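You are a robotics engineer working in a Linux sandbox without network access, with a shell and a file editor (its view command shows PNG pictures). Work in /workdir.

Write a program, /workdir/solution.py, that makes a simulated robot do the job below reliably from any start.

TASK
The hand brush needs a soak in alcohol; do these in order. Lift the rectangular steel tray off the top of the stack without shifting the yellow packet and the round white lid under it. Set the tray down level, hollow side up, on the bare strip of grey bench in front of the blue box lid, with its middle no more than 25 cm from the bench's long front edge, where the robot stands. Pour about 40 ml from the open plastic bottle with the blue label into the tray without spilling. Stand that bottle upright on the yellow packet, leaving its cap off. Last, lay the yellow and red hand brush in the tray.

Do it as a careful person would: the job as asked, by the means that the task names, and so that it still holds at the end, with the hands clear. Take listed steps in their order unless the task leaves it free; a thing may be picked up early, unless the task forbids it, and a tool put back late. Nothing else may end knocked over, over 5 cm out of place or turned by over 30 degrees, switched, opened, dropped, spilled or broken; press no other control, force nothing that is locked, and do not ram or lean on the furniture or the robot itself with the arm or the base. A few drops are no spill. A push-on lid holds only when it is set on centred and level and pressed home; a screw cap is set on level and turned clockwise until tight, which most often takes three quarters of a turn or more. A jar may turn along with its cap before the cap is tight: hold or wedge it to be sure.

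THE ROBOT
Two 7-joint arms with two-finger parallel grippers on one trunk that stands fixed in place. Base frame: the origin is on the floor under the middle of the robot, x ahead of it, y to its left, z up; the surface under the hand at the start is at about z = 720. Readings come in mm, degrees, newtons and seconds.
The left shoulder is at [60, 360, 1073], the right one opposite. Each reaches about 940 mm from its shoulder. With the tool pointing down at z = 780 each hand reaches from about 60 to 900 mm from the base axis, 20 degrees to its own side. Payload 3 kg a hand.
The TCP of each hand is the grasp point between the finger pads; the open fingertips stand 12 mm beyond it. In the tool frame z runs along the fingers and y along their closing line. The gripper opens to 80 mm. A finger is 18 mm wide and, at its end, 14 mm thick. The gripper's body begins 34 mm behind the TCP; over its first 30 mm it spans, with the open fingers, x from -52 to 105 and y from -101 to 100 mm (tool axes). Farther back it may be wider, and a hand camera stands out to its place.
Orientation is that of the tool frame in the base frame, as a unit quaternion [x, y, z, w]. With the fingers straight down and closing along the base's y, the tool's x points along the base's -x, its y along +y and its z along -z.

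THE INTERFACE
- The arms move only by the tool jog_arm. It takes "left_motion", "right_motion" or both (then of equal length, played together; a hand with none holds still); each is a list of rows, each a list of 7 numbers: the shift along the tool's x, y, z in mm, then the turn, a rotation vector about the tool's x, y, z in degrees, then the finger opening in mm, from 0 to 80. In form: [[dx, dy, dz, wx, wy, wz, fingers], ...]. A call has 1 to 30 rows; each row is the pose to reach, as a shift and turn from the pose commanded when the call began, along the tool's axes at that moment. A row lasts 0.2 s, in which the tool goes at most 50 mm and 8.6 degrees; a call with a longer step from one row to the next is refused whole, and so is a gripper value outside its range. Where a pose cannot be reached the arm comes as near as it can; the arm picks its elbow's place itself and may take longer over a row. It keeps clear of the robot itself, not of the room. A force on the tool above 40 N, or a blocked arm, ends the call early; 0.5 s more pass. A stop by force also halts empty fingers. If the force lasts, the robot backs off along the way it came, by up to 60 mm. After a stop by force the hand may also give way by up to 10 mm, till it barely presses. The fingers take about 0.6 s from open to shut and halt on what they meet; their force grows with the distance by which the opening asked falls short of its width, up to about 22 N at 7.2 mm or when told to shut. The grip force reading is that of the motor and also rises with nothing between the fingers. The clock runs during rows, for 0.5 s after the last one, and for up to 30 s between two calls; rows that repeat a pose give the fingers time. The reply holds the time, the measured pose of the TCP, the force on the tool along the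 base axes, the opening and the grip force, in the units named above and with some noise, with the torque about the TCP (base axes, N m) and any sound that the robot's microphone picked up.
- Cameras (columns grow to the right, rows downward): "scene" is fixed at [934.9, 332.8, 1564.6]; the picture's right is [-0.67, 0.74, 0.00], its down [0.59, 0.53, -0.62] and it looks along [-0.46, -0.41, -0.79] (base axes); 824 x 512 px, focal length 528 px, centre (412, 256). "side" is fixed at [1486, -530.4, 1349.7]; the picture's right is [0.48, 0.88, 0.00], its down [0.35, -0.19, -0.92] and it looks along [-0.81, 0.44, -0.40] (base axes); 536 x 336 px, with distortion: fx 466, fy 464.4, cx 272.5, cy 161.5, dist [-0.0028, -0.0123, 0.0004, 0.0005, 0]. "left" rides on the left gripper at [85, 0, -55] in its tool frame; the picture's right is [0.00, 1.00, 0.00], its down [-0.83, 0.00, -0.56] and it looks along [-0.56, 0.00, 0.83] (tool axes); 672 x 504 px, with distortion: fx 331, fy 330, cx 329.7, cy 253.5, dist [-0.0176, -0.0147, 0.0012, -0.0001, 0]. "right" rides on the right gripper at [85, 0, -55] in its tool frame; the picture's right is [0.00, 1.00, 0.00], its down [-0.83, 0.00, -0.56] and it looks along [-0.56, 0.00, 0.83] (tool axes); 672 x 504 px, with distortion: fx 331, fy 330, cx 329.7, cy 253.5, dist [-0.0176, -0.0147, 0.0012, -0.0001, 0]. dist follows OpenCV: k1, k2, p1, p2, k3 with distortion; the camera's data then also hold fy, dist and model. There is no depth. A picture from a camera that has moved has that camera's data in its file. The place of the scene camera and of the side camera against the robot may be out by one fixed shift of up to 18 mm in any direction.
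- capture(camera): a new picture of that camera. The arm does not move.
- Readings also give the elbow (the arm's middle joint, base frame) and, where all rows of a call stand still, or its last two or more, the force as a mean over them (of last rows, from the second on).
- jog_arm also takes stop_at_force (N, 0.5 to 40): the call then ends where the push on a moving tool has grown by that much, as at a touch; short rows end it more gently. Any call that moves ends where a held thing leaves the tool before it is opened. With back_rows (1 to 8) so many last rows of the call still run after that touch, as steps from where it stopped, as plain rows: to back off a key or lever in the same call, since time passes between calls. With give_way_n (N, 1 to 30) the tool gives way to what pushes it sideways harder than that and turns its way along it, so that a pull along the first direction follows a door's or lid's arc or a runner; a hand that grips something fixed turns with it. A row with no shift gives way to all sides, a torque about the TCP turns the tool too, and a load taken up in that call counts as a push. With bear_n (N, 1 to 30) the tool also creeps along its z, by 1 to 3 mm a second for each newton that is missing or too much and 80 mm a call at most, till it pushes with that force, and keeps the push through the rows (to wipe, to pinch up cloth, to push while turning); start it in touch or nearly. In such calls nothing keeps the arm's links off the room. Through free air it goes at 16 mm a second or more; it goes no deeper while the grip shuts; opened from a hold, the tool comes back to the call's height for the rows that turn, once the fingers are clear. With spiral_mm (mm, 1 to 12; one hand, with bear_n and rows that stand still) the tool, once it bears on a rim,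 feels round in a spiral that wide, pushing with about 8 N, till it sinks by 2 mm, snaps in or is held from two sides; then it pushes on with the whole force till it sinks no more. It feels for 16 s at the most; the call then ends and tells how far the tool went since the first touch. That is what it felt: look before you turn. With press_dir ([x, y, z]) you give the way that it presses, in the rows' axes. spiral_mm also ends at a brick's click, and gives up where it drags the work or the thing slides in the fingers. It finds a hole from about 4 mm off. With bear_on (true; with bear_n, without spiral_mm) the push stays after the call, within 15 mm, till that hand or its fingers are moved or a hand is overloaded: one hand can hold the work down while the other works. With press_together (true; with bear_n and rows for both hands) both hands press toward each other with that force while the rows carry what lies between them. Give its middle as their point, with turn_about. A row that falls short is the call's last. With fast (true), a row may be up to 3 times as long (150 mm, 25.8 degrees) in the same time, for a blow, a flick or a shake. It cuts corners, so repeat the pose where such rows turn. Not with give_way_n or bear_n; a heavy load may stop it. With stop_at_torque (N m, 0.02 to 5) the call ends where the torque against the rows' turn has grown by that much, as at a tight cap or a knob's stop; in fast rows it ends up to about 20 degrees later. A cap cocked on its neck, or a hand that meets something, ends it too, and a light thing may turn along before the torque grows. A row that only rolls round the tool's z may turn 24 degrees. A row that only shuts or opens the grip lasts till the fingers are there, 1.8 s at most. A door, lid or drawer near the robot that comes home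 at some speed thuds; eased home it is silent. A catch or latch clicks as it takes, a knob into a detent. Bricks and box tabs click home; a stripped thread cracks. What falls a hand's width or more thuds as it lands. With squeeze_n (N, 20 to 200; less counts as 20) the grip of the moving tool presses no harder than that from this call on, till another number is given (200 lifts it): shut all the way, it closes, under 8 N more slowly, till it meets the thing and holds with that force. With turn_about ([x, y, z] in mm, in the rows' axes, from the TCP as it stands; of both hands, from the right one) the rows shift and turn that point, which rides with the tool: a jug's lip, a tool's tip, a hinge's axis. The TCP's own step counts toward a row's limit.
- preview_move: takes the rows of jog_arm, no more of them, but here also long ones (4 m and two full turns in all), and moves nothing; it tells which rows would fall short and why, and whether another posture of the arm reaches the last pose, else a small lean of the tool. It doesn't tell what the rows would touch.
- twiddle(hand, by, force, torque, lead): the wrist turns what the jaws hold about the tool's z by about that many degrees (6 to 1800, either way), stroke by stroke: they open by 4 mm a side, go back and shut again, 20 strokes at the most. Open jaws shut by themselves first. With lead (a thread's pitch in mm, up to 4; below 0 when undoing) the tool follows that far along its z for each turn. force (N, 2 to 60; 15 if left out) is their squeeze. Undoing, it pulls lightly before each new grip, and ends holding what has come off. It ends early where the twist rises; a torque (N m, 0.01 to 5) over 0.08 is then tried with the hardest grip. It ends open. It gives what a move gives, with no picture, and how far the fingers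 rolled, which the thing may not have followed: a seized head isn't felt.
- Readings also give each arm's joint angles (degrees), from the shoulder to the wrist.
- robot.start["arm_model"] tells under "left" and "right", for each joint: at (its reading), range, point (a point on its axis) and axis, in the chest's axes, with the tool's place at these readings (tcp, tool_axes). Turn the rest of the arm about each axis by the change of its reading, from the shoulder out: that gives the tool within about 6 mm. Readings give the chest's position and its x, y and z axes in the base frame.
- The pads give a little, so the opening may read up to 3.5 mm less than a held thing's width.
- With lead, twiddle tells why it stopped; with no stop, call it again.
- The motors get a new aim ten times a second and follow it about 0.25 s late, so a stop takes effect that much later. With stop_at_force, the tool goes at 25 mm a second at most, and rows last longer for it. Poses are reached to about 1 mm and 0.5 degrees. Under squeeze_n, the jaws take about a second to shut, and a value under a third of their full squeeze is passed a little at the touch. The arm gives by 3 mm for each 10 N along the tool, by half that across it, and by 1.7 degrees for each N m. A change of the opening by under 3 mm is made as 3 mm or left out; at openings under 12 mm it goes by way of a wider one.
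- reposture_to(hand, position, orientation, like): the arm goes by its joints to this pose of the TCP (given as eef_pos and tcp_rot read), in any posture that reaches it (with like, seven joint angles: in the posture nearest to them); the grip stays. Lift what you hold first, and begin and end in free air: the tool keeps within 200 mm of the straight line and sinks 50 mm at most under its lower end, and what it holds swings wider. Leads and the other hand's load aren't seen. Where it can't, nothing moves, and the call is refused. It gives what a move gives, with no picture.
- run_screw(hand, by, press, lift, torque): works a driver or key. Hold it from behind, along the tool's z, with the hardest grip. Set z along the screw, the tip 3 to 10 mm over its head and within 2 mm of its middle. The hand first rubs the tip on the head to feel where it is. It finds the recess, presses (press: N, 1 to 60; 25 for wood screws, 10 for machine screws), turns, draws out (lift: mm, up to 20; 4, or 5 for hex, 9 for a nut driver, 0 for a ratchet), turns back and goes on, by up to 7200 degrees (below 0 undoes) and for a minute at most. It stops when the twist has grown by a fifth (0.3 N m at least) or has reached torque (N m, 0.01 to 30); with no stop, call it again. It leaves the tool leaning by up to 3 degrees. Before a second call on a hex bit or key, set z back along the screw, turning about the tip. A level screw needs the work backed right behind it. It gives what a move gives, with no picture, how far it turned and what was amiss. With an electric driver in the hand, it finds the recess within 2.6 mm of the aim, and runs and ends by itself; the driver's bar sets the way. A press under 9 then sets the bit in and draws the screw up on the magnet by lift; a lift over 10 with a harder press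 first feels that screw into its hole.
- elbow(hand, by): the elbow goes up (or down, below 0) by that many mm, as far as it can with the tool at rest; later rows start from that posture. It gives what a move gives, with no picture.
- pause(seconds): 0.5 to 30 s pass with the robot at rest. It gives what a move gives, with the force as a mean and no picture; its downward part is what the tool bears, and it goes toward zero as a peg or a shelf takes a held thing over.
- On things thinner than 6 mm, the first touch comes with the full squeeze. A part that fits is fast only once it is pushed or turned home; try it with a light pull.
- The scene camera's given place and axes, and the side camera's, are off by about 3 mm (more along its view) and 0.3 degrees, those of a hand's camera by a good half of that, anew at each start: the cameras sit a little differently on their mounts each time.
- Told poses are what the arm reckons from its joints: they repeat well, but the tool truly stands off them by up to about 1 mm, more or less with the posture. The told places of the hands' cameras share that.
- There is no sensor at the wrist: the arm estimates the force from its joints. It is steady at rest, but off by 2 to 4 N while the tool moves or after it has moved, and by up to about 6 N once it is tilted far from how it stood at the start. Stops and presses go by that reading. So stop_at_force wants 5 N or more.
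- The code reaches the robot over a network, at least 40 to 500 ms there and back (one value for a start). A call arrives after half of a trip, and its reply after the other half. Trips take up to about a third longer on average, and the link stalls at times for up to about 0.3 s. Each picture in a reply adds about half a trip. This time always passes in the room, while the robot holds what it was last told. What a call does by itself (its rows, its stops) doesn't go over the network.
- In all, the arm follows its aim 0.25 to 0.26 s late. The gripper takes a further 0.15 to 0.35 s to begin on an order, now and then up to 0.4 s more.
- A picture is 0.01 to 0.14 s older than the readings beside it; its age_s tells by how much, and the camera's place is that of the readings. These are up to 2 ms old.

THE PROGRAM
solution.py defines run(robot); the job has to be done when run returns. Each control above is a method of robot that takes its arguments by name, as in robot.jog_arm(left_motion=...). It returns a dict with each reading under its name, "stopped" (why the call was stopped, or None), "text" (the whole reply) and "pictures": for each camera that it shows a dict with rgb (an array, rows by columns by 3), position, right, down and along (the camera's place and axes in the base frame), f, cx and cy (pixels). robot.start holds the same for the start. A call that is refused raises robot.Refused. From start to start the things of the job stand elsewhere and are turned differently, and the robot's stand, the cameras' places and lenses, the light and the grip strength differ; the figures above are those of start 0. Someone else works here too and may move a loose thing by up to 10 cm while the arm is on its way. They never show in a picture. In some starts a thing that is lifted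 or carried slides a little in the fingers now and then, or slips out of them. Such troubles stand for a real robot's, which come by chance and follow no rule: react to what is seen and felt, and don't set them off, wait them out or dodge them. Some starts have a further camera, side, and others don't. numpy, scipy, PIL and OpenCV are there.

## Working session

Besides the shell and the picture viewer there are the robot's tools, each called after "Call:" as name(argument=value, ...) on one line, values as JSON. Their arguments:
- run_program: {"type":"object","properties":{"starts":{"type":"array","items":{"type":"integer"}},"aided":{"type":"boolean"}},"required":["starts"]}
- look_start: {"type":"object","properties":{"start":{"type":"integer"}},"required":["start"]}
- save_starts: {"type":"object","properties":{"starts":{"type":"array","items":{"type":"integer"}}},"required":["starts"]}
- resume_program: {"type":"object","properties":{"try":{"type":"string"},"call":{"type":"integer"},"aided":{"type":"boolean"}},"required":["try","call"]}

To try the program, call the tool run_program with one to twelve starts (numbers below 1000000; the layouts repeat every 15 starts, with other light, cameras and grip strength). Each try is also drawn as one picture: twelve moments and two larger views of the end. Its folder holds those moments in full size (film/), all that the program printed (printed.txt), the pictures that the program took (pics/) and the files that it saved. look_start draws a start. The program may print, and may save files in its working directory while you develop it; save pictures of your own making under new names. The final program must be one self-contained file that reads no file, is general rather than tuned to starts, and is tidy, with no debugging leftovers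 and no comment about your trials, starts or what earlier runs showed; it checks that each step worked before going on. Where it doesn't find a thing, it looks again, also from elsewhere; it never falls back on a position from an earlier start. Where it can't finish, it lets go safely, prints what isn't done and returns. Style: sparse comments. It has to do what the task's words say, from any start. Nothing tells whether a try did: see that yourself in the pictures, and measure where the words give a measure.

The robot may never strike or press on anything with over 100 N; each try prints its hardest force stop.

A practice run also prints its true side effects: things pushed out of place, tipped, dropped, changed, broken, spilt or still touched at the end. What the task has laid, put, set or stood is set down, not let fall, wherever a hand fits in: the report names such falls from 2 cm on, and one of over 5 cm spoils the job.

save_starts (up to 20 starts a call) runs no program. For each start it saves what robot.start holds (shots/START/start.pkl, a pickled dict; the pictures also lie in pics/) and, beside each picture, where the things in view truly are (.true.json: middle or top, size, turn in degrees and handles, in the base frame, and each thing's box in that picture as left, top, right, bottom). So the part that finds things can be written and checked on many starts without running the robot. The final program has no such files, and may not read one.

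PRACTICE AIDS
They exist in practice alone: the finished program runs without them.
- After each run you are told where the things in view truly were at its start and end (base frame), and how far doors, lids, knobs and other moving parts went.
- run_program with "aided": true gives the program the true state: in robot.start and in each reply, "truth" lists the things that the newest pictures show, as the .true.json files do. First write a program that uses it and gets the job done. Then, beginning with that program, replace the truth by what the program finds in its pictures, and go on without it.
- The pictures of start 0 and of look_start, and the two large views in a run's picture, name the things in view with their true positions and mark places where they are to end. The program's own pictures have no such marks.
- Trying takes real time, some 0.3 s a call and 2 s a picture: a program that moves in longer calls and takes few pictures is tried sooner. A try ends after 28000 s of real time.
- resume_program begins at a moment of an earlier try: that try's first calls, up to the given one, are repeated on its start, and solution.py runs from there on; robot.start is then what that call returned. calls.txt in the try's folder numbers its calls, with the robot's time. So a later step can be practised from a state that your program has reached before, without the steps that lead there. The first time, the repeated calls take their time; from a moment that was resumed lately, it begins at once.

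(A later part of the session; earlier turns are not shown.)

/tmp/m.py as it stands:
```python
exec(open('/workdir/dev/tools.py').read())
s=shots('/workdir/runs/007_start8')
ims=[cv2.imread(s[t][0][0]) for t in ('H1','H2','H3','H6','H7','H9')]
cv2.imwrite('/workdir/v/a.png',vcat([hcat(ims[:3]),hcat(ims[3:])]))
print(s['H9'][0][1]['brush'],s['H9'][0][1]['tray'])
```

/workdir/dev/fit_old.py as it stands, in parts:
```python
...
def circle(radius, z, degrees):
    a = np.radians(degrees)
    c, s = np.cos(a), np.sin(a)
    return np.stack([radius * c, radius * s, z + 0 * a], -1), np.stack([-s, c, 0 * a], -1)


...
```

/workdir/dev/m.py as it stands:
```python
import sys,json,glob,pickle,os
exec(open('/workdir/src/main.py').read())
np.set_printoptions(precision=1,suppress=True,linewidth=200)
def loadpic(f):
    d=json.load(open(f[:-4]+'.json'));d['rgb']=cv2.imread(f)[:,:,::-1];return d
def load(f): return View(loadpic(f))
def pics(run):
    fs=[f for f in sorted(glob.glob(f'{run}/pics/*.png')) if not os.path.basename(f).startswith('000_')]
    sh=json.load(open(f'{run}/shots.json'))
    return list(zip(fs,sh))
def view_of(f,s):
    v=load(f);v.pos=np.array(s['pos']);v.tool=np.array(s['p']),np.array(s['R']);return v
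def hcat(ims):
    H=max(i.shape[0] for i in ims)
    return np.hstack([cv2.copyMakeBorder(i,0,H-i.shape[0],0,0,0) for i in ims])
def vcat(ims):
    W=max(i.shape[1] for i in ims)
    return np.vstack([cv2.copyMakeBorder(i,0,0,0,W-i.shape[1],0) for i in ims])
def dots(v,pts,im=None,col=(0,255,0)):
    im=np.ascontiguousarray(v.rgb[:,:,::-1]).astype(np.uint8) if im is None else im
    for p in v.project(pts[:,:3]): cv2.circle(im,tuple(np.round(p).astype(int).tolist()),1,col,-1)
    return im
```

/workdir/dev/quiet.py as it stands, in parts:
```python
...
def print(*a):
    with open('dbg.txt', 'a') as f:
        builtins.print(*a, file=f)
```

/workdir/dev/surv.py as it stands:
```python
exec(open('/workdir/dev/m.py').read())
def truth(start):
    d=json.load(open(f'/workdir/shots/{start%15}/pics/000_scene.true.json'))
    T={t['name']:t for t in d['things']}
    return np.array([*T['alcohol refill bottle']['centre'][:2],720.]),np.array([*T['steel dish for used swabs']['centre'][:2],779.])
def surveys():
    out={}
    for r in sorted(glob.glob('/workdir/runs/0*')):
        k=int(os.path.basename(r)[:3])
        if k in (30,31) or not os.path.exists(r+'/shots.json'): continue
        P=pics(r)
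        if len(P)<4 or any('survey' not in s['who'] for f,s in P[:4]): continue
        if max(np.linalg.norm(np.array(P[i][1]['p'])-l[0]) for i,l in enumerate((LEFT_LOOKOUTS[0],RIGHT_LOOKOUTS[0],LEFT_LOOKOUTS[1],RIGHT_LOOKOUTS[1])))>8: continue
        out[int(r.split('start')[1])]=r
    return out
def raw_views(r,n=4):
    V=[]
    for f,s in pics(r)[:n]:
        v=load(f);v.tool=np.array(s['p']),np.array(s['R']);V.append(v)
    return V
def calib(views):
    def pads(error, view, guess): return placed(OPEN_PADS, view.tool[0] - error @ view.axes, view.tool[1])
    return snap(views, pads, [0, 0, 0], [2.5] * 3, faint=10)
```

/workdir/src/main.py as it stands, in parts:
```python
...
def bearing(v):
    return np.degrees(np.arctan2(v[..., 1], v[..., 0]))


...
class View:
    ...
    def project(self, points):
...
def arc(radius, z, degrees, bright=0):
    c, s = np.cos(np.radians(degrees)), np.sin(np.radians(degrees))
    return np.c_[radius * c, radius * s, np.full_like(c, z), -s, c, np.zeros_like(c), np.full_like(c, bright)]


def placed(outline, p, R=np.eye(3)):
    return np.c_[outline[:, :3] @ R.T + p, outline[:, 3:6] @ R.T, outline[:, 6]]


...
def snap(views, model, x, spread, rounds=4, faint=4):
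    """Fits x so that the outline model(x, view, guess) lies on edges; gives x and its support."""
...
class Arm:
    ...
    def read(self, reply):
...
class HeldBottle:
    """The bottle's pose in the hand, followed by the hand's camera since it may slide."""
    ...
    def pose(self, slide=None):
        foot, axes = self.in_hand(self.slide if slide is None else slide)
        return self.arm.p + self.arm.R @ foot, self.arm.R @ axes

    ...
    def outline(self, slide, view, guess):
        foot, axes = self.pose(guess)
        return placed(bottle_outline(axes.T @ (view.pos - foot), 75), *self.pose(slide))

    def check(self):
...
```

View /workdir/v/a.png

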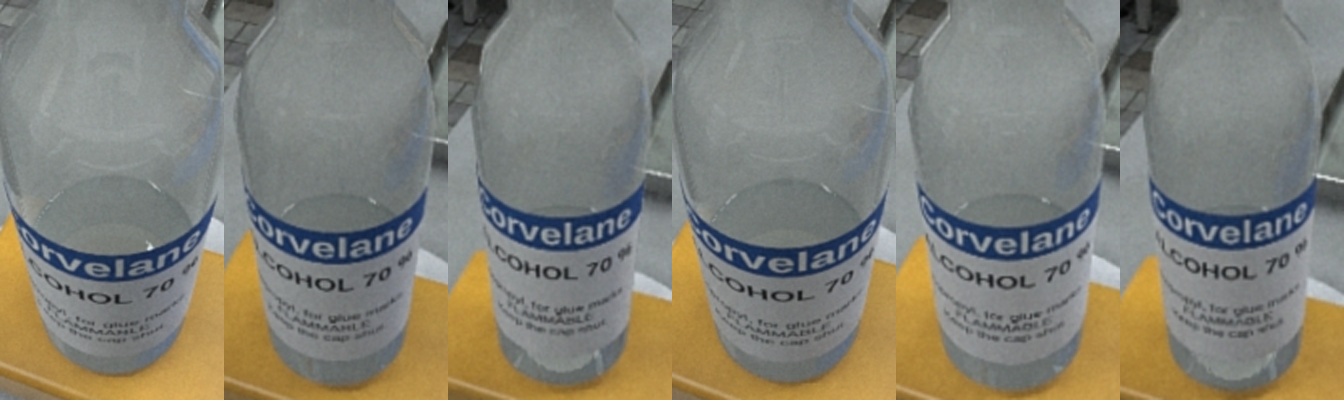

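```bash
cd /workdir; cat > dev/inhand.py <<'E'
exec(open('/workdir/dev/surv.py').read())
def rig(dev):
    P=[(f,s) for f,s in pics(dev) if s['hand']=='right'];f,s=P[5];v=load(f)
    p,R=np.array(s['p']),np.array(s['R']);eye=R.T@(v.pos-p);ax=v.axes@R;err=(np.array(s['pos'])-v.pos)@v.axes.T
    class A:
        def look(self):
            v=load(self.f);self.R=v.axes.T@ax;self.p=v.pos-self.R@eye;v.pos+=err@v.axes;return v
    return A()
if __name__=='__main__' and len(sys.argv)==1:
    a=rig('runs/060_start40164'); r='runs/059_start40164/pics/'
    a.f=r+'131_right.png';a.look();b=HeldBottle(a,truth(40164)[0],bearing(a.R[:,2]));b.check()
    ims=[]
    for n in ('143','165'):
        a.f=r+n+'_right.png';v=b.check();v=b.check();print(n,b.slide)
        foot,axes=b.pose()
        im=cv2.resize(cv2.imread(a.f),None,fx=2,fy=2,interpolation=cv2.INTER_CUBIC)
        im=np.clip((im.astype(float)-130)*2+130,0,255).astype(np.uint8)
        for p in v.project(b.outline(b.slide,v,b.slide)[:,:3]): cv2.circle(im,tuple((p*2+.5).astype(int).tolist()),1,(0,0,255),-1)
        for L,c in ((65.5,(0,255,0)),(48,(255,0,0)),(35,(0,255,255))):
            for p in v.project(placed(arc(25.65,L,np.arange(-90,91,15.)),foot,axes)[:,:3]): cv2.circle(im,tuple((p*2+.5).astype(int).tolist()),1,c,-1)
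        ims.append(im[320:1008,380:940])
        for ang in np.arange(-8,7,1.):
            x,fit=snap([v],b.outline,np.r_[b.slide[:3],ang,b.slide[4]],[1,0.5,1,0.01,0.5],5)
            print('  ',ang,x,round(fit,3))
    cv2.imwrite('v/a.png',hcat(ims))
E
python3 dev/inhand.py
```

```text
143 [-0.5 -1.2 -0.4  0.1 -0.3]
   -8.0 [-3.1 -1.2  0.7 -8.  -0.8] 0.189
   -7.0 [-1.3 -1.6 -1.  -7.  -0.1] 0.139
   -6.0 [-2.5 -1.2  0.5 -6.  -0.6] 0.202
   -5.0 [-2.3 -1.2  0.5 -5.  -0.5] 0.203
   -4.0 [-1.2 -1.4  3.4 -4.  -0.1] 0.304
   -3.0 [-1.2 -1.1  2.8 -3.   0.5] 0.313
   -2.0 [-1.  -1.3  1.8 -2.   0.1] 0.364
   -1.0 [-0.6 -1.1  0.3 -1.  -0.1] 0.415
   0.0 [-0.5 -1.2 -0.4  0.  -0.3] 0.523
   1.0 [-0.6 -1.2 -0.2  1.  -0.2] 0.429
   2.0 [-0.8 -1.2 -0.6  2.  -0.4] 0.311
   3.0 [-0.9 -1.2 -0.7  3.  -0.5] 0.272
   4.0 [-1.3 -0.8 -0.2  4.   0.4] 0.255
   5.0 [-1.  -0.6 -1.6  5.   1.1] 0.228
   6.0 [-1.5 -1.  -0.5  6.   0.4] 0.218
165 [-2.  -1.1 -4.8  2.9 -0.3]
   -8.0 [-2.5 -1.6 -5.8 -8.   0.4] 0.131
   -7.0 [-2.4 -1.3 -0.  -7.  -0.8] 0.202
   -6.0 [-2.3 -1.6 -0.6 -6.  -1.3] 0.188
   -5.0 [-4.3 -1.1 -4.  -5.  -0.7] 0.152
   -4.0 [-2.3 -1.3 -1.5 -4.  -0.7] 0.216
   -3.0 [-1.3 -1.6 -6.1 -3.   0.1] 0.164
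   -2.0 [-3.5 -1.1 -4.2 -2.  -0.5] 0.223
   -1.0 [-3.3 -0.8 -0.4 -1.   0.1] 0.25
   0.0 [-2.8 -1.3 -1.8 -0.   0.1] 0.275
   1.0 [-1.9 -1.2 -4.5  1.  -0.7] 0.27
   2.0 [-2.  -1.1 -4.8  2.  -0.3] 0.294
   3.0 [-2.  -1.2 -4.8  3.  -0.4] 0.461
   4.0 [-2.2 -1.2 -4.9  4.  -0.4] 0.388
   5.0 [-2.3 -1.1 -5.   5.   0.2] 0.331
   6.0 [-2.3 -1.3 -5.2  6.  -0.8] 0.282
```

View /workdir/v/a.png

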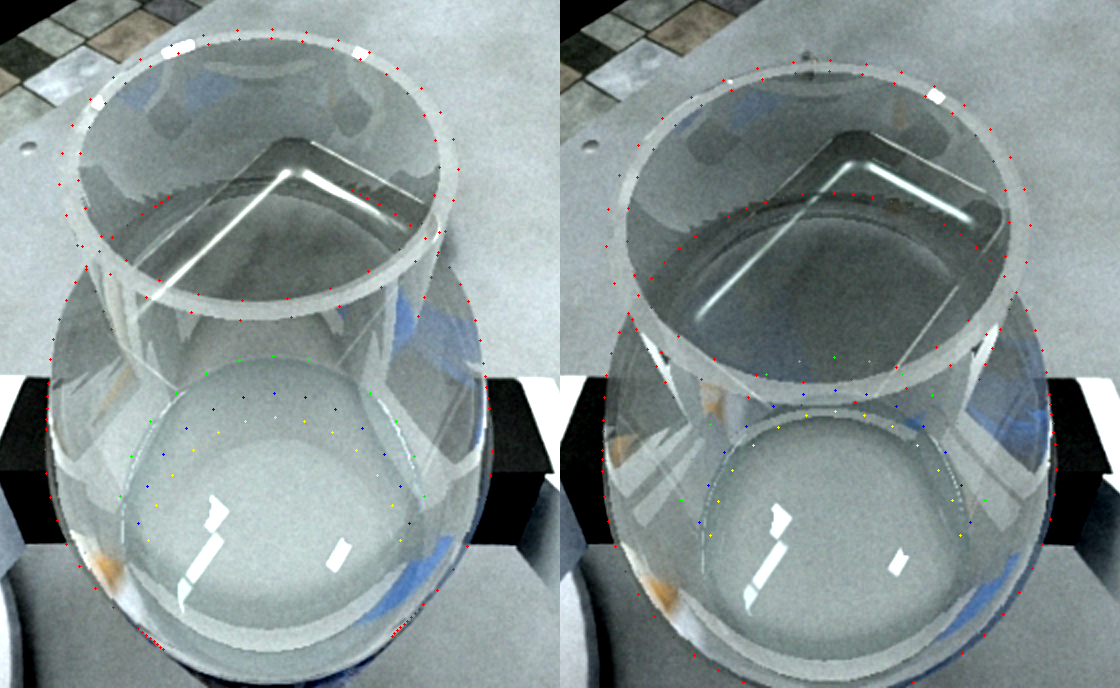

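```bash
cd /workdir; ls; ls src dev; diff src/main.py src/main_v10.py && echo same; wc -l src/main.py; cat build.sh
```

```text
build.sh
dev
pics
runs
shots
solution.py
src
start0
v
dev:
aid1.py
appr.py
back.py
base.py
brushpics.py
cam.py
colour.py
dose.py
dose2.py
ed.py
enh.py
ex1.py
ex2.py
ex3.py
find.py
fit.py
fit_old.py
ik2.py
inhand.py
kin.py
level.py
lv.py
m.py
mont.py
par.py
quiet.py
reach2.py
replay.py
slides.py
slides2.py
slips.py
slips2.py
stand.py
sum.py
surv.py
tools.py
turn.py
two.py
walls.py

src:
debug.py
inject_brush.py
inject_moved.py
inject_place.py
inject_slip.py
inject_stairs.py
inject_turn.py
main.py
main_v1.py
main_v10.py
main_v2.py
main_v3.py
main_v4.py
main_v5.py
main_v6.py
main_v7.py
main_v8.py
main_v9.py
same
1155 src/main.py
#!/bin/sh
cd /workdir
if [ "$1" = final ]; then cp src/main.py solution.py; else cat src/main.py src/debug.py $1 > solution.py; fi
python3 -m pyflakes src/main.py 2>/dev/null; python3 -c "import ast;ast.parse(open('solution.py').read())"
```

```bash
cd /workdir; sed -n 1,420p src/main.py
```

```text
"""Takes the tray off the stack, pours alcohol into it, stands the bottle on the packet and lays the brush in."""
import math

import cv2
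import numpy as np
from scipy.ndimage import gaussian_filter1d, median_filter
from scipy.spatial.transform import Rotation as Rot

UP = np.array([0, 0, 1.0])
BENCH = 720.0
PACKET_TOP = BENCH + 42
RIM_HEIGHT = 17
BRUSH_TOP = 22
DOSE_ML = 40

# The bottle's outer radius over its height.
PROFILE = np.array([[0, 24], [3, 26.9], [105, 26.9], [122, 22], [132.3, 14], [150, 14]])
WALL = 1.25
ML_PER_MM = math.pi * (26.9 - WALL) ** 2 / 1000
LEVELS = np.arange(12, 110, 0.25)
LABEL_TOP = 88.8


class Failed(Exception):
    pass


class Dropped(Failed):
    pass


class Retake(Failed):
    """The bottle has to be put back and taken anew."""


# ---------------------------------------------------------------- geometry

def unit(v):
    return np.asarray(v, float) / np.linalg.norm(v)


def flat(degrees):
    return np.array([math.cos(math.radians(degrees)), math.sin(math.radians(degrees)), 0])


def bearing(v):
    return np.degrees(np.arctan2(v[..., 1], v[..., 0]))


def at_height(p, z):
    return np.array([p[0], p[1], z], float)


def apart(a, b):
    return math.hypot(a[0] - b[0], a[1] - b[1])


def wrapped(degrees, period=360):
    return (degrees + period / 2) % period - period / 2


def rot(axis, degrees):
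    return Rot.from_rotvec(unit(axis) * degrees, degrees=True).as_matrix()


def tilt_of(R):
    return math.degrees(math.acos(min(1, R[2, 2])))


def lean_of(R):
    """The axis and the turn that would level the line along which the fingers close."""
    return np.cross(UP, R[:, 1]), math.degrees(math.asin(R[2, 1]))


def grid(*axes):
    return np.stack(np.meshgrid(*axes), -1).reshape(-1, len(axes))


def downward(heading, swing=0):
    """Fingers down and swung toward the heading; the camera looks that way."""
    return rot(UP, heading) @ rot([0, 1, 0], -swing) @ np.diag([-1, 1, -1])


def sideways(heading, dip):
    """Fingers toward the heading, with the camera on top."""
    return downward(heading + 180, dip - 90)


def looking(eye, target):
    d = unit(np.subtract(target, eye))
    R = sideways(bearing(d), -math.degrees(math.asin(d[2])) - 34)
    return eye - R @ [85, 0, -55], R


def hand_gap(p, R, opening, points):
    """Least distance from the points to the fingers and the gripper's body."""
    d = (points - p) @ R
    half = opening / 2 + 16
    boxes = ([-10, -half, -34], [10, half, 12]), ([-52, -101, -250], [105, 101, -34])
    return min(np.linalg.norm(np.maximum(np.maximum(lo - d, d - hi), 0), axis=1).min() for lo, hi in boxes)


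# ---------------------------------------------------------------- pictures

def sample(image, uv):
    count = uv.size // 2
    rows = np.zeros((-(-count // 1024) * 1024, 2), np.float32)
    rows[:count] = uv.reshape(-1, 2)
    values = cv2.remap(image, rows.reshape(-1, 1024, 2), None, cv2.INTER_CUBIC)
    return values.reshape(len(rows), -1)[:count].reshape(uv.shape[:-1] + image.shape[2:])


class View:
    def __init__(self, picture):
        self.rgb = np.asarray(picture['rgb'], np.float32)
        self.axes = np.array([picture['right'], picture['down'], picture['along']], float)
        self.pos = np.array(picture['position'], float)
        self.focal = np.array([picture['f'], picture.get('fy', picture['f'])], float)
        self.centre = np.array([picture['cx'], picture['cy']], float)
        self.dist = picture.get('dist', [0] * 5)
        self.grey = self.rgb.mean(2)
        smooth = cv2.GaussianBlur(np.log(self.grey + 25), (0, 0), 0.8)
        slopes = np.dstack([cv2.Sobel(smooth, cv2.CV_32F, 1, 0), cv2.Sobel(smooth, cv2.CV_32F, 0, 1)])
        # In units of the picture's grain.
        self.slopes = slopes / max(np.percentile(np.linalg.norm(slopes, axis=2), 35), 0.005)

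    def project(self, points):
        q = (points - self.pos) @ self.axes.T
        x, y = (np.clip(q[..., i] / np.maximum(q[..., 2], 1e-3), -1.6, 1.6) for i in (0, 1))
        k1, k2, p1, p2, k3 = self.dist
        r2 = x * x + y * y
        gain = 1 + r2 * (k1 + r2 * (k2 + r2 * k3))
        u = x * gain + 2 * p1 * x * y + p2 * (r2 + 2 * x * x)
        v = y * gain + 2 * p2 * x * y + p1 * (r2 + 2 * y * y)
        return np.stack([u, v], -1) * self.focal + self.centre

    def coloured(self, names):
        rgb = cv2.GaussianBlur(self.rgb, (0, 0), 0.8) + 8
        neutral = np.median(rgb[np.ptp(rgb, axis=2) < 0.3 * rgb.max(2)], 0)
        r, g, b = np.moveaxis(rgb / neutral, 2, 0)
        masks = dict(red=(r > 1.75 * g) & (r > 1.4 * b) & (g < 1.35 * b) & (r > 0.4),
                     yellow=(g > 1.35 * b) & (r > 1.7 * b) & (r > g) & (r > 0.3),
                     blue=(b > 1.6 * r) & (b > 1.15 * g) & (b > 0.3))
        return np.any([masks[name] for name in names], 0).astype(np.float32)

    def patches(self, names, centre, reach, step):
        """The largest patches of these colours, as points on the level of the centre."""
        span = np.arange(-reach, reach, step)
        spots = centre + grid(span, span, [0])
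        mask = sample(self.coloured(names), self.project(spots)).reshape(len(span), -1) > 0.5
        _, labels, stats, _ = cv2.connectedComponentsWithStats(mask.astype(np.uint8))
        largest = 1 + np.argsort(-stats[1:, 4])[:10]
        return [spots[labels.ravel() == k] for k in largest if stats[k, 4] * step ** 2 > 200]


# ---------------------------------------------------------------- outlines
# Rows of point, tangent and the brighter side (1 right, -1 left, 0 either).

def line(a, b, count, bright=0):
    return np.c_[np.linspace(a, b, count), np.tile([*unit(np.subtract(b, a)), bright], (count, 1))]


def arc(radius, z, degrees, bright=0):
    c, s = np.cos(np.radians(degrees)), np.sin(np.radians(degrees))
    return np.c_[radius * c, radius * s, np.full_like(c, z), -s, c, np.zeros_like(c), np.full_like(c, bright)]


def placed(outline, p, R=np.eye(3)):
    return np.c_[outline[:, :3] @ R.T + p, outline[:, 3:6] @ R.T, outline[:, 6]]


def rim_outline(length, width, corner):
    a, b = length / 2 - corner, width / 2 - corner
    quarters = [np.vstack([line([x + corner, -y, 0], [x + corner, y, 0], int(y / 3), 1),
                           placed(arc(corner, 0, [22.5, 45, 67.5], 1), [x, y, 0])]) for x, y in ((a, b), (b, a)) * 2]
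    return np.vstack([placed(quarter, 0, rot(UP, 90 * k)) for k, quarter in enumerate(quarters)])


RIM = rim_outline(126.4, 86.5, 12.5)
OPEN_PADS = np.vstack([line(np.multiply(a, [1, s, 1]), np.multiply(b, [1, s, 1]), 7, -s) for s in (1, -1) for a, b in (
    ((9, 43, 9.6), (9, 47, 9.6)), ((9, 49, 7), (9, 49, -4)),
    ((7, 47.35, -6), (-7, 47.35, -6)), ((-9, 46, -4.9), (-9, 42, -4.9)))])


def bottle_outline(eye, lowest=8):
    """Mouth and silhouette of an upright bottle at the origin, as seen from the eye."""
    ring = np.arange(-66, 294, 12.0)
    parts = [arc(12.65, 150, ring, 1), arc(13.95, 150, ring[:12], -1), arc(13.95, 150, ring[12:])]
    z, r = PROFILE.T
    slope = np.diff(r) / np.diff(z)
    for i in range(1, len(slope)):
        below, above = np.degrees(np.arccos(np.clip(
            (r[i] + slope[i - 1:i + 1] * (eye[2] - z[i])) / math.hypot(eye[0], eye[1]), -1, 1)))
        for side in (1, -1):
            parts.append(arc(r[i], z[i], side * np.arange(below + 3, above, 6.0)))
            if 0 < above < 180:
                ends = [r[k] * flat(side * above) + z[k] * UP for k in (i, i + 1)]
                parts.append(line(*ends, int(z[i + 1] - z[i]) // 3 + 2)[1:-1])
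    outline = np.vstack(parts)
    return placed(outline[outline[:, 2] > lowest], 0, rot(UP, bearing(eye)))


def standing_bottle(foot, view, guess):
    return placed(bottle_outline(view.pos - guess), foot)


def tray_pose(x):
    return x[:3], Rot.from_euler('ZYX', x[3:], degrees=True).as_matrix()


def posed_rim(x, view, guess):
    return placed(RIM, *tray_pose(x))


# ---------------------------------------------------------------- fitting

def normals(view, outline):
    uv = view.project(outline[:, :3])
    t = view.project(outline[:, :3] + 0.1 * outline[:, 3:6]) - uv
    t /= np.linalg.norm(t, axis=1, keepdims=True) + 1e-9
    return uv, np.c_[-t[:, 1], t[:, 0]]


def edge_table(view, outline, reach, faint):
    """For each point and each quarter pixel across the outline: how clear an edge peaks there, from 0 to 1."""
    uv, n = normals(view, outline)
    g = sample(view.slopes, uv[:, None] + np.arange(-4 * reach, 4 * reach + 1)[:, None] / 4 * n[:, None])
    across = g[..., 0] * n[:, :1] + g[..., 1] * n[:, 1:]
    along = np.abs(g[..., 0] * n[:, 1:] - g[..., 1] * n[:, :1])
    across = np.where(outline[:, 6:] == 0, np.abs(across), across * outline[:, 6:])
    peak = across >= cv2.dilate(across, np.ones((1, 9), np.uint8))
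    return peak * np.maximum(across - 1.5 * along, 0) / (np.abs(across) + faint)


def support(view, outline, faint=4):
    return float(edge_table(view, outline, 2, faint)[:, 4:-4].max(1).mean())


def snap(views, model, x, spread, rounds=4, faint=4):
    """Fits x so that the outline model(x, view, guess) lies on edges; gives x and its support."""
    rng = np.random.default_rng(0)
    x = np.array(x, float)
    for k in range(rounds):
        sigma = np.array(spread) * 0.4 ** k
        outlines = [model(x, view, x) for view in views]
        blocks = []
        for view, outline in zip(views, outlines):
            uv, n = normals(view, outline)
            nudged = [view.project(model(x + d / 20, view, x)[:, :3]) for d in np.diag(sigma)]
            blocks.append(20 * ((nudged - uv) * n).sum(2).T)
        J = np.vstack(blocks)
        reach = int(np.clip(3 * np.percentile(np.linalg.norm(J, axis=1), 90), 5, 120))
        table = np.vstack([edge_table(view, outline, reach, faint) for view, outline in zip(views, outlines)])
        table[:, [0, -1]] = 0
        mean, cov = np.zeros(len(x)), np.eye(len(x))
        for i in range(10):
            blur = 4 * max(0.6, 0.15 * np.sqrt(np.median((J @ cov * J).sum(1))))
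            smooth = np.minimum(cv2.GaussianBlur(table, (0, 1), blur) * blur * 2.5, 1)
            tries = np.vstack([mean, rng.multivariate_normal(mean, cov, 400 if i else 3000)])
            columns = np.clip((tries @ J.T + reach) * 4 + 0.5, 0, 8 * reach).astype(int)
            best = tries[np.argsort(-smooth[np.arange(len(J)), columns].sum(1))[:25]]
            cov = 0.75 * np.cov(best.T, bias=True) + 0.2 * cov
            mean = best[0] if i < 6 else best.mean(0)
        x = x + mean * sigma
    return x, np.mean([support(view, model(x, view, x), faint) for view in views])


def scan(view, outline, spots, turns, slack):
    """Edge evidence for the outline at each spot and turn, blurred by slack millimetres."""
    g = (view.slopes @ [1, 1j]) ** 2
    g /= np.abs(g) + 25
    blur = slack * view.focal[0] / np.linalg.norm(spots.mean(0) - view.pos)
    field = cv2.GaussianBlur(np.dstack([g.real, g.imag]).astype(np.float32), (0, 0), blur)

    def seen(points, part):
        xy = np.exp(1j * np.radians(turns[part, None])) * (points[:, :2] @ [1, 1j])
        return view.project(spots[part, None] + np.dstack([xy.real, xy.imag, np.broadcast_to(points[:, 2], xy.shape)]))

    scores = []
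    for part in np.array_split(np.arange(len(spots)), len(spots) // 5000 + 1):
        uv = seen(outline[:, :3], part)
        direction = np.angle((seen(outline[:, :3] + outline[:, 3:6], part) - uv) @ [1, 1j])
        scores.append(-(sample(field, uv) @ [1, 1j] * np.exp(-2j * direction)).real.mean(1))
    return np.concatenate(scores)


def peaks(poses, score, count, distance):
    for _ in range(count):
        best = poses[score.argmax()]
        yield best
        score = np.where(np.linalg.norm(poses - best, axis=1) > distance, score, -np.inf)


# ---------------------------------------------------------------- finding things

def find_tray(views, near, reach, heights, least=0.38):
    """Middle and axes of the tray's rim."""
    span = np.arange(-reach, reach, 5.0)
    poses = grid(near[0] + span, near[1] + span, heights, np.arange(-180, 0, 10.0))
    score = sum(scan(view, RIM[::4], poses[:, :3], poses[:, 3], 2.2) for view in views)
    fits = [snap(views, posed_rim, [*pose, 0, 0], [3, 3, 3, 3, lean, lean], faint=10)
            for pose in peaks(poses, score, 6, 15) for lean in ((0.5, 6) if len(heights) > 1 else (0.5,))]
    x, fit = max(fits, key=lambda f: f[1])
    return tray_pose(x) if fit > least else None


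def find_bottle(views, near, reach):
    spots = grid(*(c + np.arange(-r, r, 3.0) for c, r in zip(near, reach)), [near[2]])
    score = sum(scan(view, bottle_outline(np.array([350, 0, view.pos[2] - near[2]]))[::3],
                     spots, bearing(view.pos - spots), 1.4) for view in views)
    for spot in peaks(spots, score, 8, 12):
        foot = snap(views, standing_bottle, spot, [3, 3, 0.5], rounds=3)[0]
        # Two views have to show it; they may disagree by a few millimetres, so each is fitted alone.
        if sum(snap([view], standing_bottle, foot, [1.5] * 3, rounds=3)[1] > 0.255 for view in views) > 1:
            return foot
    return None


def find_packet(view, near):
    for points in view.patches(['yellow'], at_height(near, PACKET_TOP - 15), 190, 1.5):
        middle, size, _ = cv2.minAreaRect(points[:, :2].astype(np.float32))
        if 70 < min(size) < 135 and 105 < max(size) < 160:
            return at_height(middle, PACKET_TOP)
    return None


def find_brush(view, near, reach):
    """Middle of the red grip, on the level of near, and the direction of the head."""
    step = max(1.0, reach / 250)
    warm = view.patches(['red', 'yellow'], near, reach, step)
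    for red in view.patches(['red'], near, reach, step):
        grip = red.mean(0)
        around, body = np.vstack(warm) - grip, red
        for _ in range(3):
            head = np.linalg.svd(body - body.mean(0), full_matrices=False)[2][0]
            strip = around[(np.abs(around @ np.cross(UP, head)) < 22) & (np.abs(around @ head) < 110)]
            head *= 1 if (strip @ head).sum() > 0 else -1
            body = strip[strip @ head > -60]
        if 450 < len(red) * step ** 2 < 2800 and np.ptp(body @ head) > 110 and len(body) > 1.6 * len(red):
            return grip, head
    return None


def find_front_edge(views, stack):
    """The point of the bench's front edge beside the stack, and the direction across the bench."""
    edge = line([0, -300, 0], [0, 300, 0], 60)
    poses = grid(stack[0] - np.arange(85, 330, 2.0), [stack[1]], [BENCH], np.arange(-20, 20, 0.5))
    score = np.mean([scan(view, edge, poses[:, :3], poses[:, 3], 2.0) for view in views], 0)
    nearest = poses[score > 0.85 * score.max(), 0].max()
    best = np.argmax(score * (poses[:, 0] > nearest - 12))
    return (poses[best, :3], flat(poses[best, 3])) if score[best] > 0.25 else None


# ---------------------------------------------------------------- the liquid

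def level_signs(view, foot, axis=UP):
    """For each of LEVELS on the bottle's far wall: how clearly it gets darker below, and how much it glints."""
    turns = np.arange(-85, 86.0)
    wall = arc(26.9 - WALL, 0, bearing(foot - view.pos) + turns)[:, :3]
    uv = view.project(foot + wall + LEVELS[:, None, None] * axis / axis[2])
    t = np.gradient(uv, axis=1)
    n = np.dstack([-t[..., 1], t[..., 0]]) / (np.linalg.norm(t, axis=2, keepdims=True) + 1e-9)
    n *= np.sign((n * np.gradient(uv, axis=0)).sum(2, keepdims=True))
    darker = np.clip((sample(view.slopes, uv) * n).sum(2), -2, 3)
    rows, columns = np.mgrid[:len(LEVELS), :len(turns)].astype(np.float32)
    step = np.max([cv2.remap(darker, columns, rows + np.float32(slant * turns / 55), cv2.INTER_LINEAR)[:, 30:-30].mean(1)
                   for slant in range(-6, 7, 2)], 0)
    step = (step - median_filter(step, 49)) * np.where(np.abs(LEVELS - LABEL_TOP) < 2.5, 0.4, 1)

    grey = cv2.GaussianBlur(view.grey, (0, 0), 0.6)
    ground = sample(cv2.morphologyEx(grey, cv2.MORPH_OPEN, np.ones((5, 5), np.uint8)), uv)
    bright = sample(grey, uv) - ground
    unprinted = cv2.erode(ground, np.ones((21, 9), np.uint8)) > 0.75 * np.median(ground)
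    glint = gaussian_filter1d((np.clip((bright - 3 * np.median(bright) - 5) / 12, 0, 1) * unprinted).mean(1), 4)
    return np.array([step, np.tanh(np.roll(glint - median_filter(glint, 81), 3) / 0.05)])


def read_level(signs, lowest=26, highest=105):
    """The liquid's level, or None where no height stands out."""
    step, glint = np.mean(signs, 0)
    score = (step + 2 * glint) * ((LEVELS > lowest) & (LEVELS < highest))
    close = np.abs(LEVELS - LEVELS[score.argmax()])
    if score.max() < max(1.0, 1.3 * score[close > 5].max()):
        return None
    return LEVELS[np.argmax((gaussian_filter1d(step, 1.5) + 0.5 * glint) * (close <= 2))]


def tilt_leaving(level):
    """The tilt at which the bottle drains down to this level."""
    z = np.arange(1.5, 150, 0.25)
    r = np.interp(z, *PROFILE.T) - WALL
    tilts = np.arange(100, 60, -0.5)
    depth = np.clip(((150 - z) / np.tan(np.radians(tilts[:, None])) - r[-1]) / r, -1, 1)
    ml = (r * r * (np.arcsin(depth) + depth * np.sqrt(1 - depth ** 2) + np.pi / 2)).sum(1) * 0.25e-3
    # The flow dies away while the liquid still stands a little above the lip, more so at steep tilts.
    return np.interp(1.12 * level - 9.9, z[0] + ml / ML_PER_MM, tilts)


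# ---------------------------------------------------------------- the arms

class Chain:
    def __init__(self, start, hand):
        model = start['arm_model'][hand]
        chest, origin = np.array(start['chest axes']).T, np.array(start['chest position'])
        self.at = np.array(model['at'])
        self.low, self.high = np.array(model['range']).T
        self.points = np.array(model['point']) @ chest.T + origin
        self.axes = np.array([unit(chest @ axis) for axis in model['axis']])
        self.tcp = chest @ model['tcp'] + origin
        self.R = Rot.from_matrix(chest @ np.array(model['tool_axes']).T).as_matrix()

    def forward(self, q):
        R, shift, points, axes = np.eye(3), np.zeros(3), [], []
        turns = Rot.from_rotvec(self.axes * (q - self.at)[:, None], degrees=True).as_matrix()
        for point, axis, turn in zip(self.points, self.axes, turns):
            points.append(R @ point + shift)
            axes.append(R @ axis)
            shift = shift + R @ (point - turn @ point)
            R = R @ turn
        return R @ self.tcp + shift, R @ self.R, np.array(points), np.array(axes)
```

```bash
cd /workdir; sed -n 420,800p src/main.py
```

```text
        return R @ self.tcp + shift, R @ self.R, np.array(points), np.array(axes)

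    def solve(self, p, R, rest):
        """Joint angles near rest for this pose, and whether they reach it."""
        q = np.array(rest, float)
        middle, half = (self.low + self.high) / 2, (self.high - self.low) / 2
        for k in range(60):
            tcp, frame, points, axes = self.forward(q)
            error = np.r_[(p - tcp) / 300, Rot.from_matrix(R @ frame.T).as_rotvec()]
            J = np.vstack([np.cross(axes, tcp - points).T / 300, axes.T])
            inverse = J.T @ np.linalg.inv(J @ J.T + 1e-3 * np.eye(6))
            dq = inverse @ error
            if k < 50:
                dq += (np.eye(7) - inverse @ J) @ (0.2 * np.radians(rest - q) - 0.3 * ((q - middle) / half) ** 9)
            q = np.clip(q + np.degrees(dq) * 0.3 / max(0.3, np.abs(dq).max()), self.low, self.high)
        return q, np.abs(error).max() < 5e-3


class Arm:
    def __init__(self, robot, name, rest):
        self.robot, self.name, self.rest = robot, name, np.array(rest, float)
        self.chain = Chain(robot.start, name)
        self.opening = 80
        self.held_width = 0
        self.camera_error = np.zeros(3)
        self.read(robot.start)

    def read(self, reply):
        self.p = np.array(reply[self.name + '_eef_pos'], float)
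        self.R = Rot.from_quat(reply[self.name + '_tcp_rot']).as_matrix()
        self.width = reply[self.name + '_gripper_width']
        self.stopped = reply['stopped']
        narrower = self.held_width - self.width > max(1.3, 0.2 * self.held_width)
        if self.held_width and (narrower or 'left the tool' in str(self.stopped)):
            self.held_width = 0
            raise Dropped(f'a thing slipped out of the {self.name} hand')

    def look(self):
        view = View(self.robot.capture(camera=self.name)['pictures'][self.name])
        view.pos += self.camera_error @ view.axes
        view.tool = self.p, self.R
        return view

    def calibrate(self, views):
        """Corrects the camera's place by where the open finger pads show in its pictures."""
        def pads(error, view, guess):
            return placed(OPEN_PADS, view.tool[0] - error @ view.axes, view.tool[1])

        error, fit = snap(views, pads, [0, 0, 0], [2.5] * 3, faint=10)
        if fit > 0.3:
            self.camera_error += error
            for view in views:
                view.pos += error @ view.axes

    def reaches(self, p, R):
        return self.chain.solve(p, R, self.rest)[1]

    def pause(self, seconds):
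        self.read(self.robot.pause(seconds=seconds))

    def follow(self, poses, step=35, turn=7, slack=10, **guard):
        """Goes through the poses; with a guard, tells whether a touch ended the way."""
        path = [(self.p, self.R)]
        for p, R in poses:
            p0, R0 = path[-1]
            d, w = p - p0, Rot.from_matrix(R0.T @ R).as_rotvec(degrees=True)
            n = math.ceil(max(np.linalg.norm(d) / step, np.linalg.norm(w) / turn, 1))
            path += [(p0 + d * k / n, R0 @ Rot.from_rotvec(w * k / n, degrees=True).as_matrix()) for k in range(1, n + 1)]
        for i in range(1, len(path), 30):
            p0, R0 = path[i - 1]
            rows = [[*(R0.T @ (p - p0)).tolist(), *Rot.from_matrix(R0.T @ R).as_rotvec(degrees=True).tolist(), self.opening]
                    for p, R in path[i:i + 30]]
            self.read(self.robot.jog_arm(**{self.name + '_motion': rows}, **guard))
            if self.stopped:
                break
        if not guard and np.linalg.norm(self.p - path[-1][0]) > slack:
            raise Failed(f'the {self.name} arm fell short: {self.stopped or "out of reach"}')
        return bool(self.stopped)

    def move(self, p, R=None, **how):
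        return self.follow([(np.asarray(p, float), self.R if R is None else R)], **how)

    def travel(self, p, R):
        """Goes through free air by the joints, into an easy posture."""
        q, _ = self.chain.solve(p, R, self.rest)
        self.read(self.robot.reposture_to(hand=self.name, position=np.asarray(p, float).tolist(),
                                          orientation=Rot.from_matrix(R).as_quat().tolist(), like=q.tolist()))

    def go(self, p, R):
        """Goes straight through free air, or by the joints where that falls short."""
        try:
            self.move(p, R)
        except Failed:
            self.travel(p, R)

    def lower(self, p, R):
        """Lowers the held thing until it bears, which is expected with the hand at p."""
        for _ in range(2):
            touched = self.move(p - 9 * UP, R, step=1.5, stop_at_force=5)
            if self.p[2] < p[2] + 4:
                break
        return touched

    def set_fingers(self, opening):
        self.opening, self.held_width = opening, 0
        self.follow([(self.p, self.R)] * 3, slack=math.inf)

    def grasp(self, least, most):
        before = self.opening
        self.set_fingers(0)
        if least < self.width < most:
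            self.held_width = self.width
        else:
            self.set_fingers(before)
        return self.held_width > 0

    def shed(self, opening, lowest):
        """Opens the fingers; what still hangs in them is first lowered until it bears."""
        self.held_width = 0
        self.pause(1)
        if self.width > 1:
            self.move(at_height(self.p, min(lowest, self.p[2])), step=3, stop_at_force=5)
        self.set_fingers(opening)

    def withdraw(self, z):
        self.move(self.p - 40 * self.R[:, 2], step=10, slack=25)
        self.move(at_height(self.p + [25, 0, 0], max(z, self.p[2])), slack=40)
        self.opening = 80


class HeldBottle:
    """The bottle's pose in the hand, followed by the hand's camera since it may slide."""

    def __init__(self, arm, foot, heading):
        self.arm = arm
        self.mouth = arm.R.T @ (foot + 150 * UP - arm.p)
        self.axes = arm.R.T @ rot(UP, heading)
        self.slide = np.zeros(5)
        self.slid = self.lost = False
        view = arm.look()
        self.eye, self.eye_axes = arm.R.T @ (view.pos - arm.p), view.axes @ arm.R

    def in_hand(self, slide):
        axes = Rot.from_rotvec([0, *slide[3:]], degrees=True).as_matrix() @ self.axes
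        return self.mouth + slide[:3] - 150 * axes[:, 2], axes

    def pose(self, slide=None):
        foot, axes = self.in_hand(self.slide if slide is None else slide)
        return self.arm.p + self.arm.R @ foot, self.arm.R @ axes

    def hand_for(self, foot, axes):
        foot_in_hand, axes_in_hand = self.in_hand(self.slide)
        R = axes @ axes_in_hand.T
        return foot - R @ foot_in_hand, R

    def outline(self, slide, view, guess):
        foot, axes = self.pose(guess)
        return placed(bottle_outline(axes.T @ (view.pos - foot), 75), *self.pose(slide))

    def check(self):
        down = np.r_[-self.in_hand(self.slide)[1][:, 2], 0, 0]
        for sunk, spread in ((0, 1), (0, 2), (12, 2), (24, 2), (36, 2), (0, 3)):
            view = self.arm.look()
            view.pos, view.axes = self.arm.p + self.arm.R @ self.eye, self.eye_axes @ self.arm.R.T
            slide, fit = snap([view], self.outline, self.slide + sunk * down, spread * np.array([3, 1, 3, 4, 1]), 4 + spread)
            self.lost = fit < 0.24
            if not self.lost:
                self.slid = np.linalg.norm(slide[:3] - self.slide[:3]) > 0.6
                # The angle shows best while the bottle is upright.
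                if self.slid:
                    self.slide = slide
                elif tilt_of(self.pose()[1]) < 10:
                    self.slide = (self.slide + slide) / 2
                return view
        raise Retake('the bottle cannot be made out in the hand')

    def loose(self):
        """Whether it is out of sight, has swung far, or has sunk till the pads reach its shoulder."""
        foot, axes = self.in_hand(self.slide)
        return self.lost or abs(self.slide[3]) > 11 or -foot @ axes[:, 2] > 96

    def level_signs(self):
        view = self.check()
        foot, axes = self.pose()
        return level_signs(view, foot, axes[:, 2])


# ---------------------------------------------------------------- the job

LEFT_LOOKOUTS = [([400, 60, 1040], downward(0, -12)), ([420, 20, 1000], downward(-90, 12)),
                 ([500, -40, 1070], downward(-45)), ([480, 200, 1070], downward(-10, 5))]
RIGHT_LOOKOUTS = [looking(np.array(eye), target) for eye, target in (
    ([400, -620, 1100], [400, -260, 740]), ([520, -480, 1080], [390, -200, 740]),
    ([330, -700, 1120], [480, -400, 740]), ([420, -430, 1130], [460, -60, 740]))]
LEFT_PARK = [480, 490, 1020], downward(-90)
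RIGHT_PARK = [420, -380, 1000], sideways(100, 15)
BOTTLE_AREA = [450, -230, BENCH], [260, 420]
POUR_HEADING = 128
STAND_HEADING = 110
CARRY_HEIGHT = PACKET_TOP + 14


class Job:
    def __init__(self, robot):
        self.robot = robot
        self.left = Arm(robot, 'left', [15, 10, 10, 140, 0, 40, 0])
        self.right = Arm(robot, 'right', [-15, 25, 0, 130, 50, 90, 10])
        self.stack = self.goal = self.along = self.edge = self.across = None
        self.tray = self.tray_axes = self.foot = self.bottle = self.first_level = None
        self.signs = []

    def ground(self, p):
        return at_height(p, PACKET_TOP if apart(p, self.stack) < 55 else BENCH)

    def survey(self):
        """Finds the stack, the bottle, the bench's edge and the blue lid, and picks the tray's place."""
        above, views, tray = [], [], None
        for k, (left, right) in enumerate(zip(LEFT_LOOKOUTS, RIGHT_LOOKOUTS)):
            self.right.travel(*right)
            self.left.travel(*left)
            above.append(self.left.look())
            views += [above[-1], self.right.look()]
            if k == 0:
                continue
            if k == 1:
                self.left.calibrate(views[::2])
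                self.right.calibrate(views[1::2])
            tray = find_tray(above[-2:], [430, 20], 230, [PACKET_TOP + RIM_HEIGHT]) or tray
            edge = tray and find_front_edge(views, tray[0])
            if self.foot is None:
                self.foot = find_bottle(views[-4:], *BOTTLE_AREA)
            blue = [p for view in views for p in view.patches(['blue'], np.array([700, 100, BENCH]), 500, 5)[:1]]
            lid = max(blue, key=len, default=[])
            if edge and self.foot is not None and len(lid) > 800:
                self.stack = self.tray = tray[0]
                self.edge, self.across = edge
                self.along = np.cross(UP, self.across)
                first, last = np.percentile((lid - self.edge) @ self.along, [1, 99])
                sideways_mm = np.clip((self.stack - self.edge) @ self.along + 215, first + 70, last - 70)
                self.goal = self.edge + 165 * self.across + sideways_mm * self.along + RIM_HEIGHT * UP
                return
        raise Failed('the tray, the bottle, the bench edge and the blue lid were not all found')

    def locate_bottle(self):
        near = [looking(self.foot + offset, self.foot + 50 * UP)
                for offset in ([0, -320, 390], [130, -270, 370], [-90, -290, 400])]
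        views = []
        for lookouts, area in ((near, (self.foot, [150, 150])), (RIGHT_LOOKOUTS, BOTTLE_AREA)):
            for pose in lookouts:
                if self.right.reaches(*pose):
                    self.right.travel(*pose)
                    views.append(self.right.look())
                    foot = find_bottle(views[-3:], *area) if len(views) > 1 else None
                    if foot is not None:
                        self.foot = foot
                        return
        raise Failed('no standing bottle was found')

    def locate_tray(self):
        heights = np.linspace(BENCH, PACKET_TOP, 3) + RIM_HEIGHT
        for offset, z, heading, reach in (([0, 0], 940, -90, 130), ([50, 30], 1000, -40, 180),
                                          ([30, 90], 1060, -90, 240), ([60, -60], 1060, 0, 240)):
            self.left.go(at_height(np.maximum(self.tray[:2] + offset, [370, -180]), z), downward(heading))
            view = self.left.look()
            found = find_tray([view], self.tray, reach, heights, least=0.47)
            if found:
                self.tray, self.tray_axes = found
                return view
        raise Failed('the tray was not found')

    def tray_grasp(self):
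        """A pinch on the tray's wall that keeps clear of bottle and stack, and the hand's pose to set it down."""
        bottle = np.vstack([arc(27, z, np.arange(0, 360, 20))[:, :3] for z in range(10, 151, 20)]) + self.foot
        stack = np.vstack([arc(r, z, np.arange(0, 360, 10))[:, :3] for r, z in ((78, 12), (65, 42), (35, 42))])
        stack += at_height(self.stack, BENCH)
        turn = wrapped(bearing(self.along) - bearing(self.tray_axes[:, 0]), 180)
        shift = rot(UP, bearing(self.tray_axes[:, 0]) + turn) @ self.tray_axes.T
        options = []
        for wall in (0, 90, 180, 270):
            out, half = flat(wall), 63.5 if wall % 180 == 0 else 43.5
            for heading in (wall - 90, wall + 90):
                p = self.tray + self.tray_axes @ (half * out + 2 * UP)
                R = self.tray_axes @ rot(np.cross(UP, out), 8) @ downward(heading)
                there = self.goal + shift @ (p - self.tray), shift @ R
                gap = min(hand_gap(p, R, 26, bottle) - 15, 4 * hand_gap(p, R, 26, stack), 15)
                wrist = max(abs(wrapped(bearing(-M[:, 0]) + 60)) for M in (R, there[1]))
                cost = 0.04 * wrist + 0.2 * half - (self.tray_axes @ out)[0] - gap
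                options.append((cost, (p, R), there))
        for _, here, there in sorted(options, key=lambda option: option[0]):
            if self.left.reaches(*here) and self.left.reaches(*there):
                return here, there
        raise Failed('the tray is out of reach')

    def carry_tray(self):
        arm = self.left
        (p, R), (goal, goal_R) = self.tray_grasp()
        arm.opening = 26
        arm.go(at_height(p, arm.p[2]), R)
        arm.move(p - 45 * R[:, 2], R)
        angles = Rot.from_matrix(self.tray_axes).as_euler('ZYX', degrees=True)
        seen, fit = snap([arm.look()], posed_rim, [*self.tray, *angles], [2, 2, 2, 1, 1, 1], faint=10)
        if fit < 0.35 or apart(seen, self.tray) > 5:
            return False
        arm.move(p, R, step=10)
        if not arm.grasp(0.9, 6):
            return False
        z = PACKET_TOP + RIM_HEIGHT + 30
        held = arm.R.T @ (self.tray - arm.p)
        try:
            arm.move(at_height(p, z), R, step=6)
            arm.move(at_height(goal, z), goal_R, step=20, turn=4)
            arm.move(goal + 16 * UP, goal_R, step=10)
            arm.lower(goal, goal_R)
            return True
        except Dropped:
            return False
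        finally:
            self.tray = arm.p + arm.R @ held

    def place_tray(self):
        set_down = False
        for _ in range(10):
            view = self.locate_tray()
            level = abs(self.tray[2] - self.goal[2]) < 7 and tilt_of(self.tray_axes) < 5
            if set_down and level and apart(self.tray, self.goal) < 30:
                packet = find_packet(view, self.stack)
                self.stack = self.stack if packet is None else packet
                self.watch_from([0, 0, 0])
                return
            if self.tray[2] > PACKET_TOP + 10 and tilt_of(self.tray_axes) < 5 and apart(self.tray, self.stack) > 40:
                self.stack = self.tray
            if snap([self.right.look()], standing_bottle, self.foot, [3, 3, 1])[1] < 0.2:
                self.locate_bottle()
                self.right.travel(*RIGHT_LOOKOUTS[0])
            set_down = self.carry_tray()
            self.left.set_fingers(24)
            self.left.withdraw(900)
        raise Failed('the tray did not come to lie level at its place')

    def tray_astray(self):
        return apart(self.tray, self.goal) > 60

    def approach_bottle(self, heading):
        """Closes in on the bottle, looking on the way; tells whether it ended between the fingers."""
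        arm, R, views, way = self.right, sideways(heading, 15), [], []
        for back, z, step in ((153, 218, 35), (153, 118, 35), (113, 113, 20), (63, 93, 20), (3, 88, 10)):
            way.append((self.ground(self.foot) + z * UP - back * flat(heading), R))
            arm.move(*way[-1], step=step)
            views.append(arm.look())
            seen, fit = snap(views[-1:], standing_bottle, self.foot, [3, 3, 1])
            if fit < 0.21 or apart(seen, self.foot) > 12:
                break
            if len(views) > 1:
                self.foot = snap(views, standing_bottle, self.foot, [3, 3, 1])[0]
        else:
            if arm.grasp(47, 58):
                self.signs = [level_signs(view, self.foot) for view in views]
                return True
        arm.follow(way[::-1], step=20)
        return False

    def bottle_heading(self):
        depth = (self.foot - self.edge) @ self.across
        return bearing(self.across) + np.interp(depth, [10, 160, 240, 330], [112, 90, 72, 45])

    def take_bottle(self):
        for _ in range(5):
            heading = self.bottle_heading()
            if self.approach_bottle(heading):
                self.bottle = HeldBottle(self.right, self.foot, heading)
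                self.bottle.check()
                self.right.move(self.right.p + 15 * UP, step=5)
                self.right.move(*self.bottle.hand_for(at_height(self.foot, CARRY_HEIGHT), rot(UP, heading)), step=12)
                self.bottle.check()
                return
            self.locate_bottle()
        raise Failed('the bottle could not be gripped')

    def shed_bottle(self):
        self.foot, self.bottle = self.ground(self.bottle.pose()[0]), None
        self.right.shed(80, self.foot[2] + 90)
```

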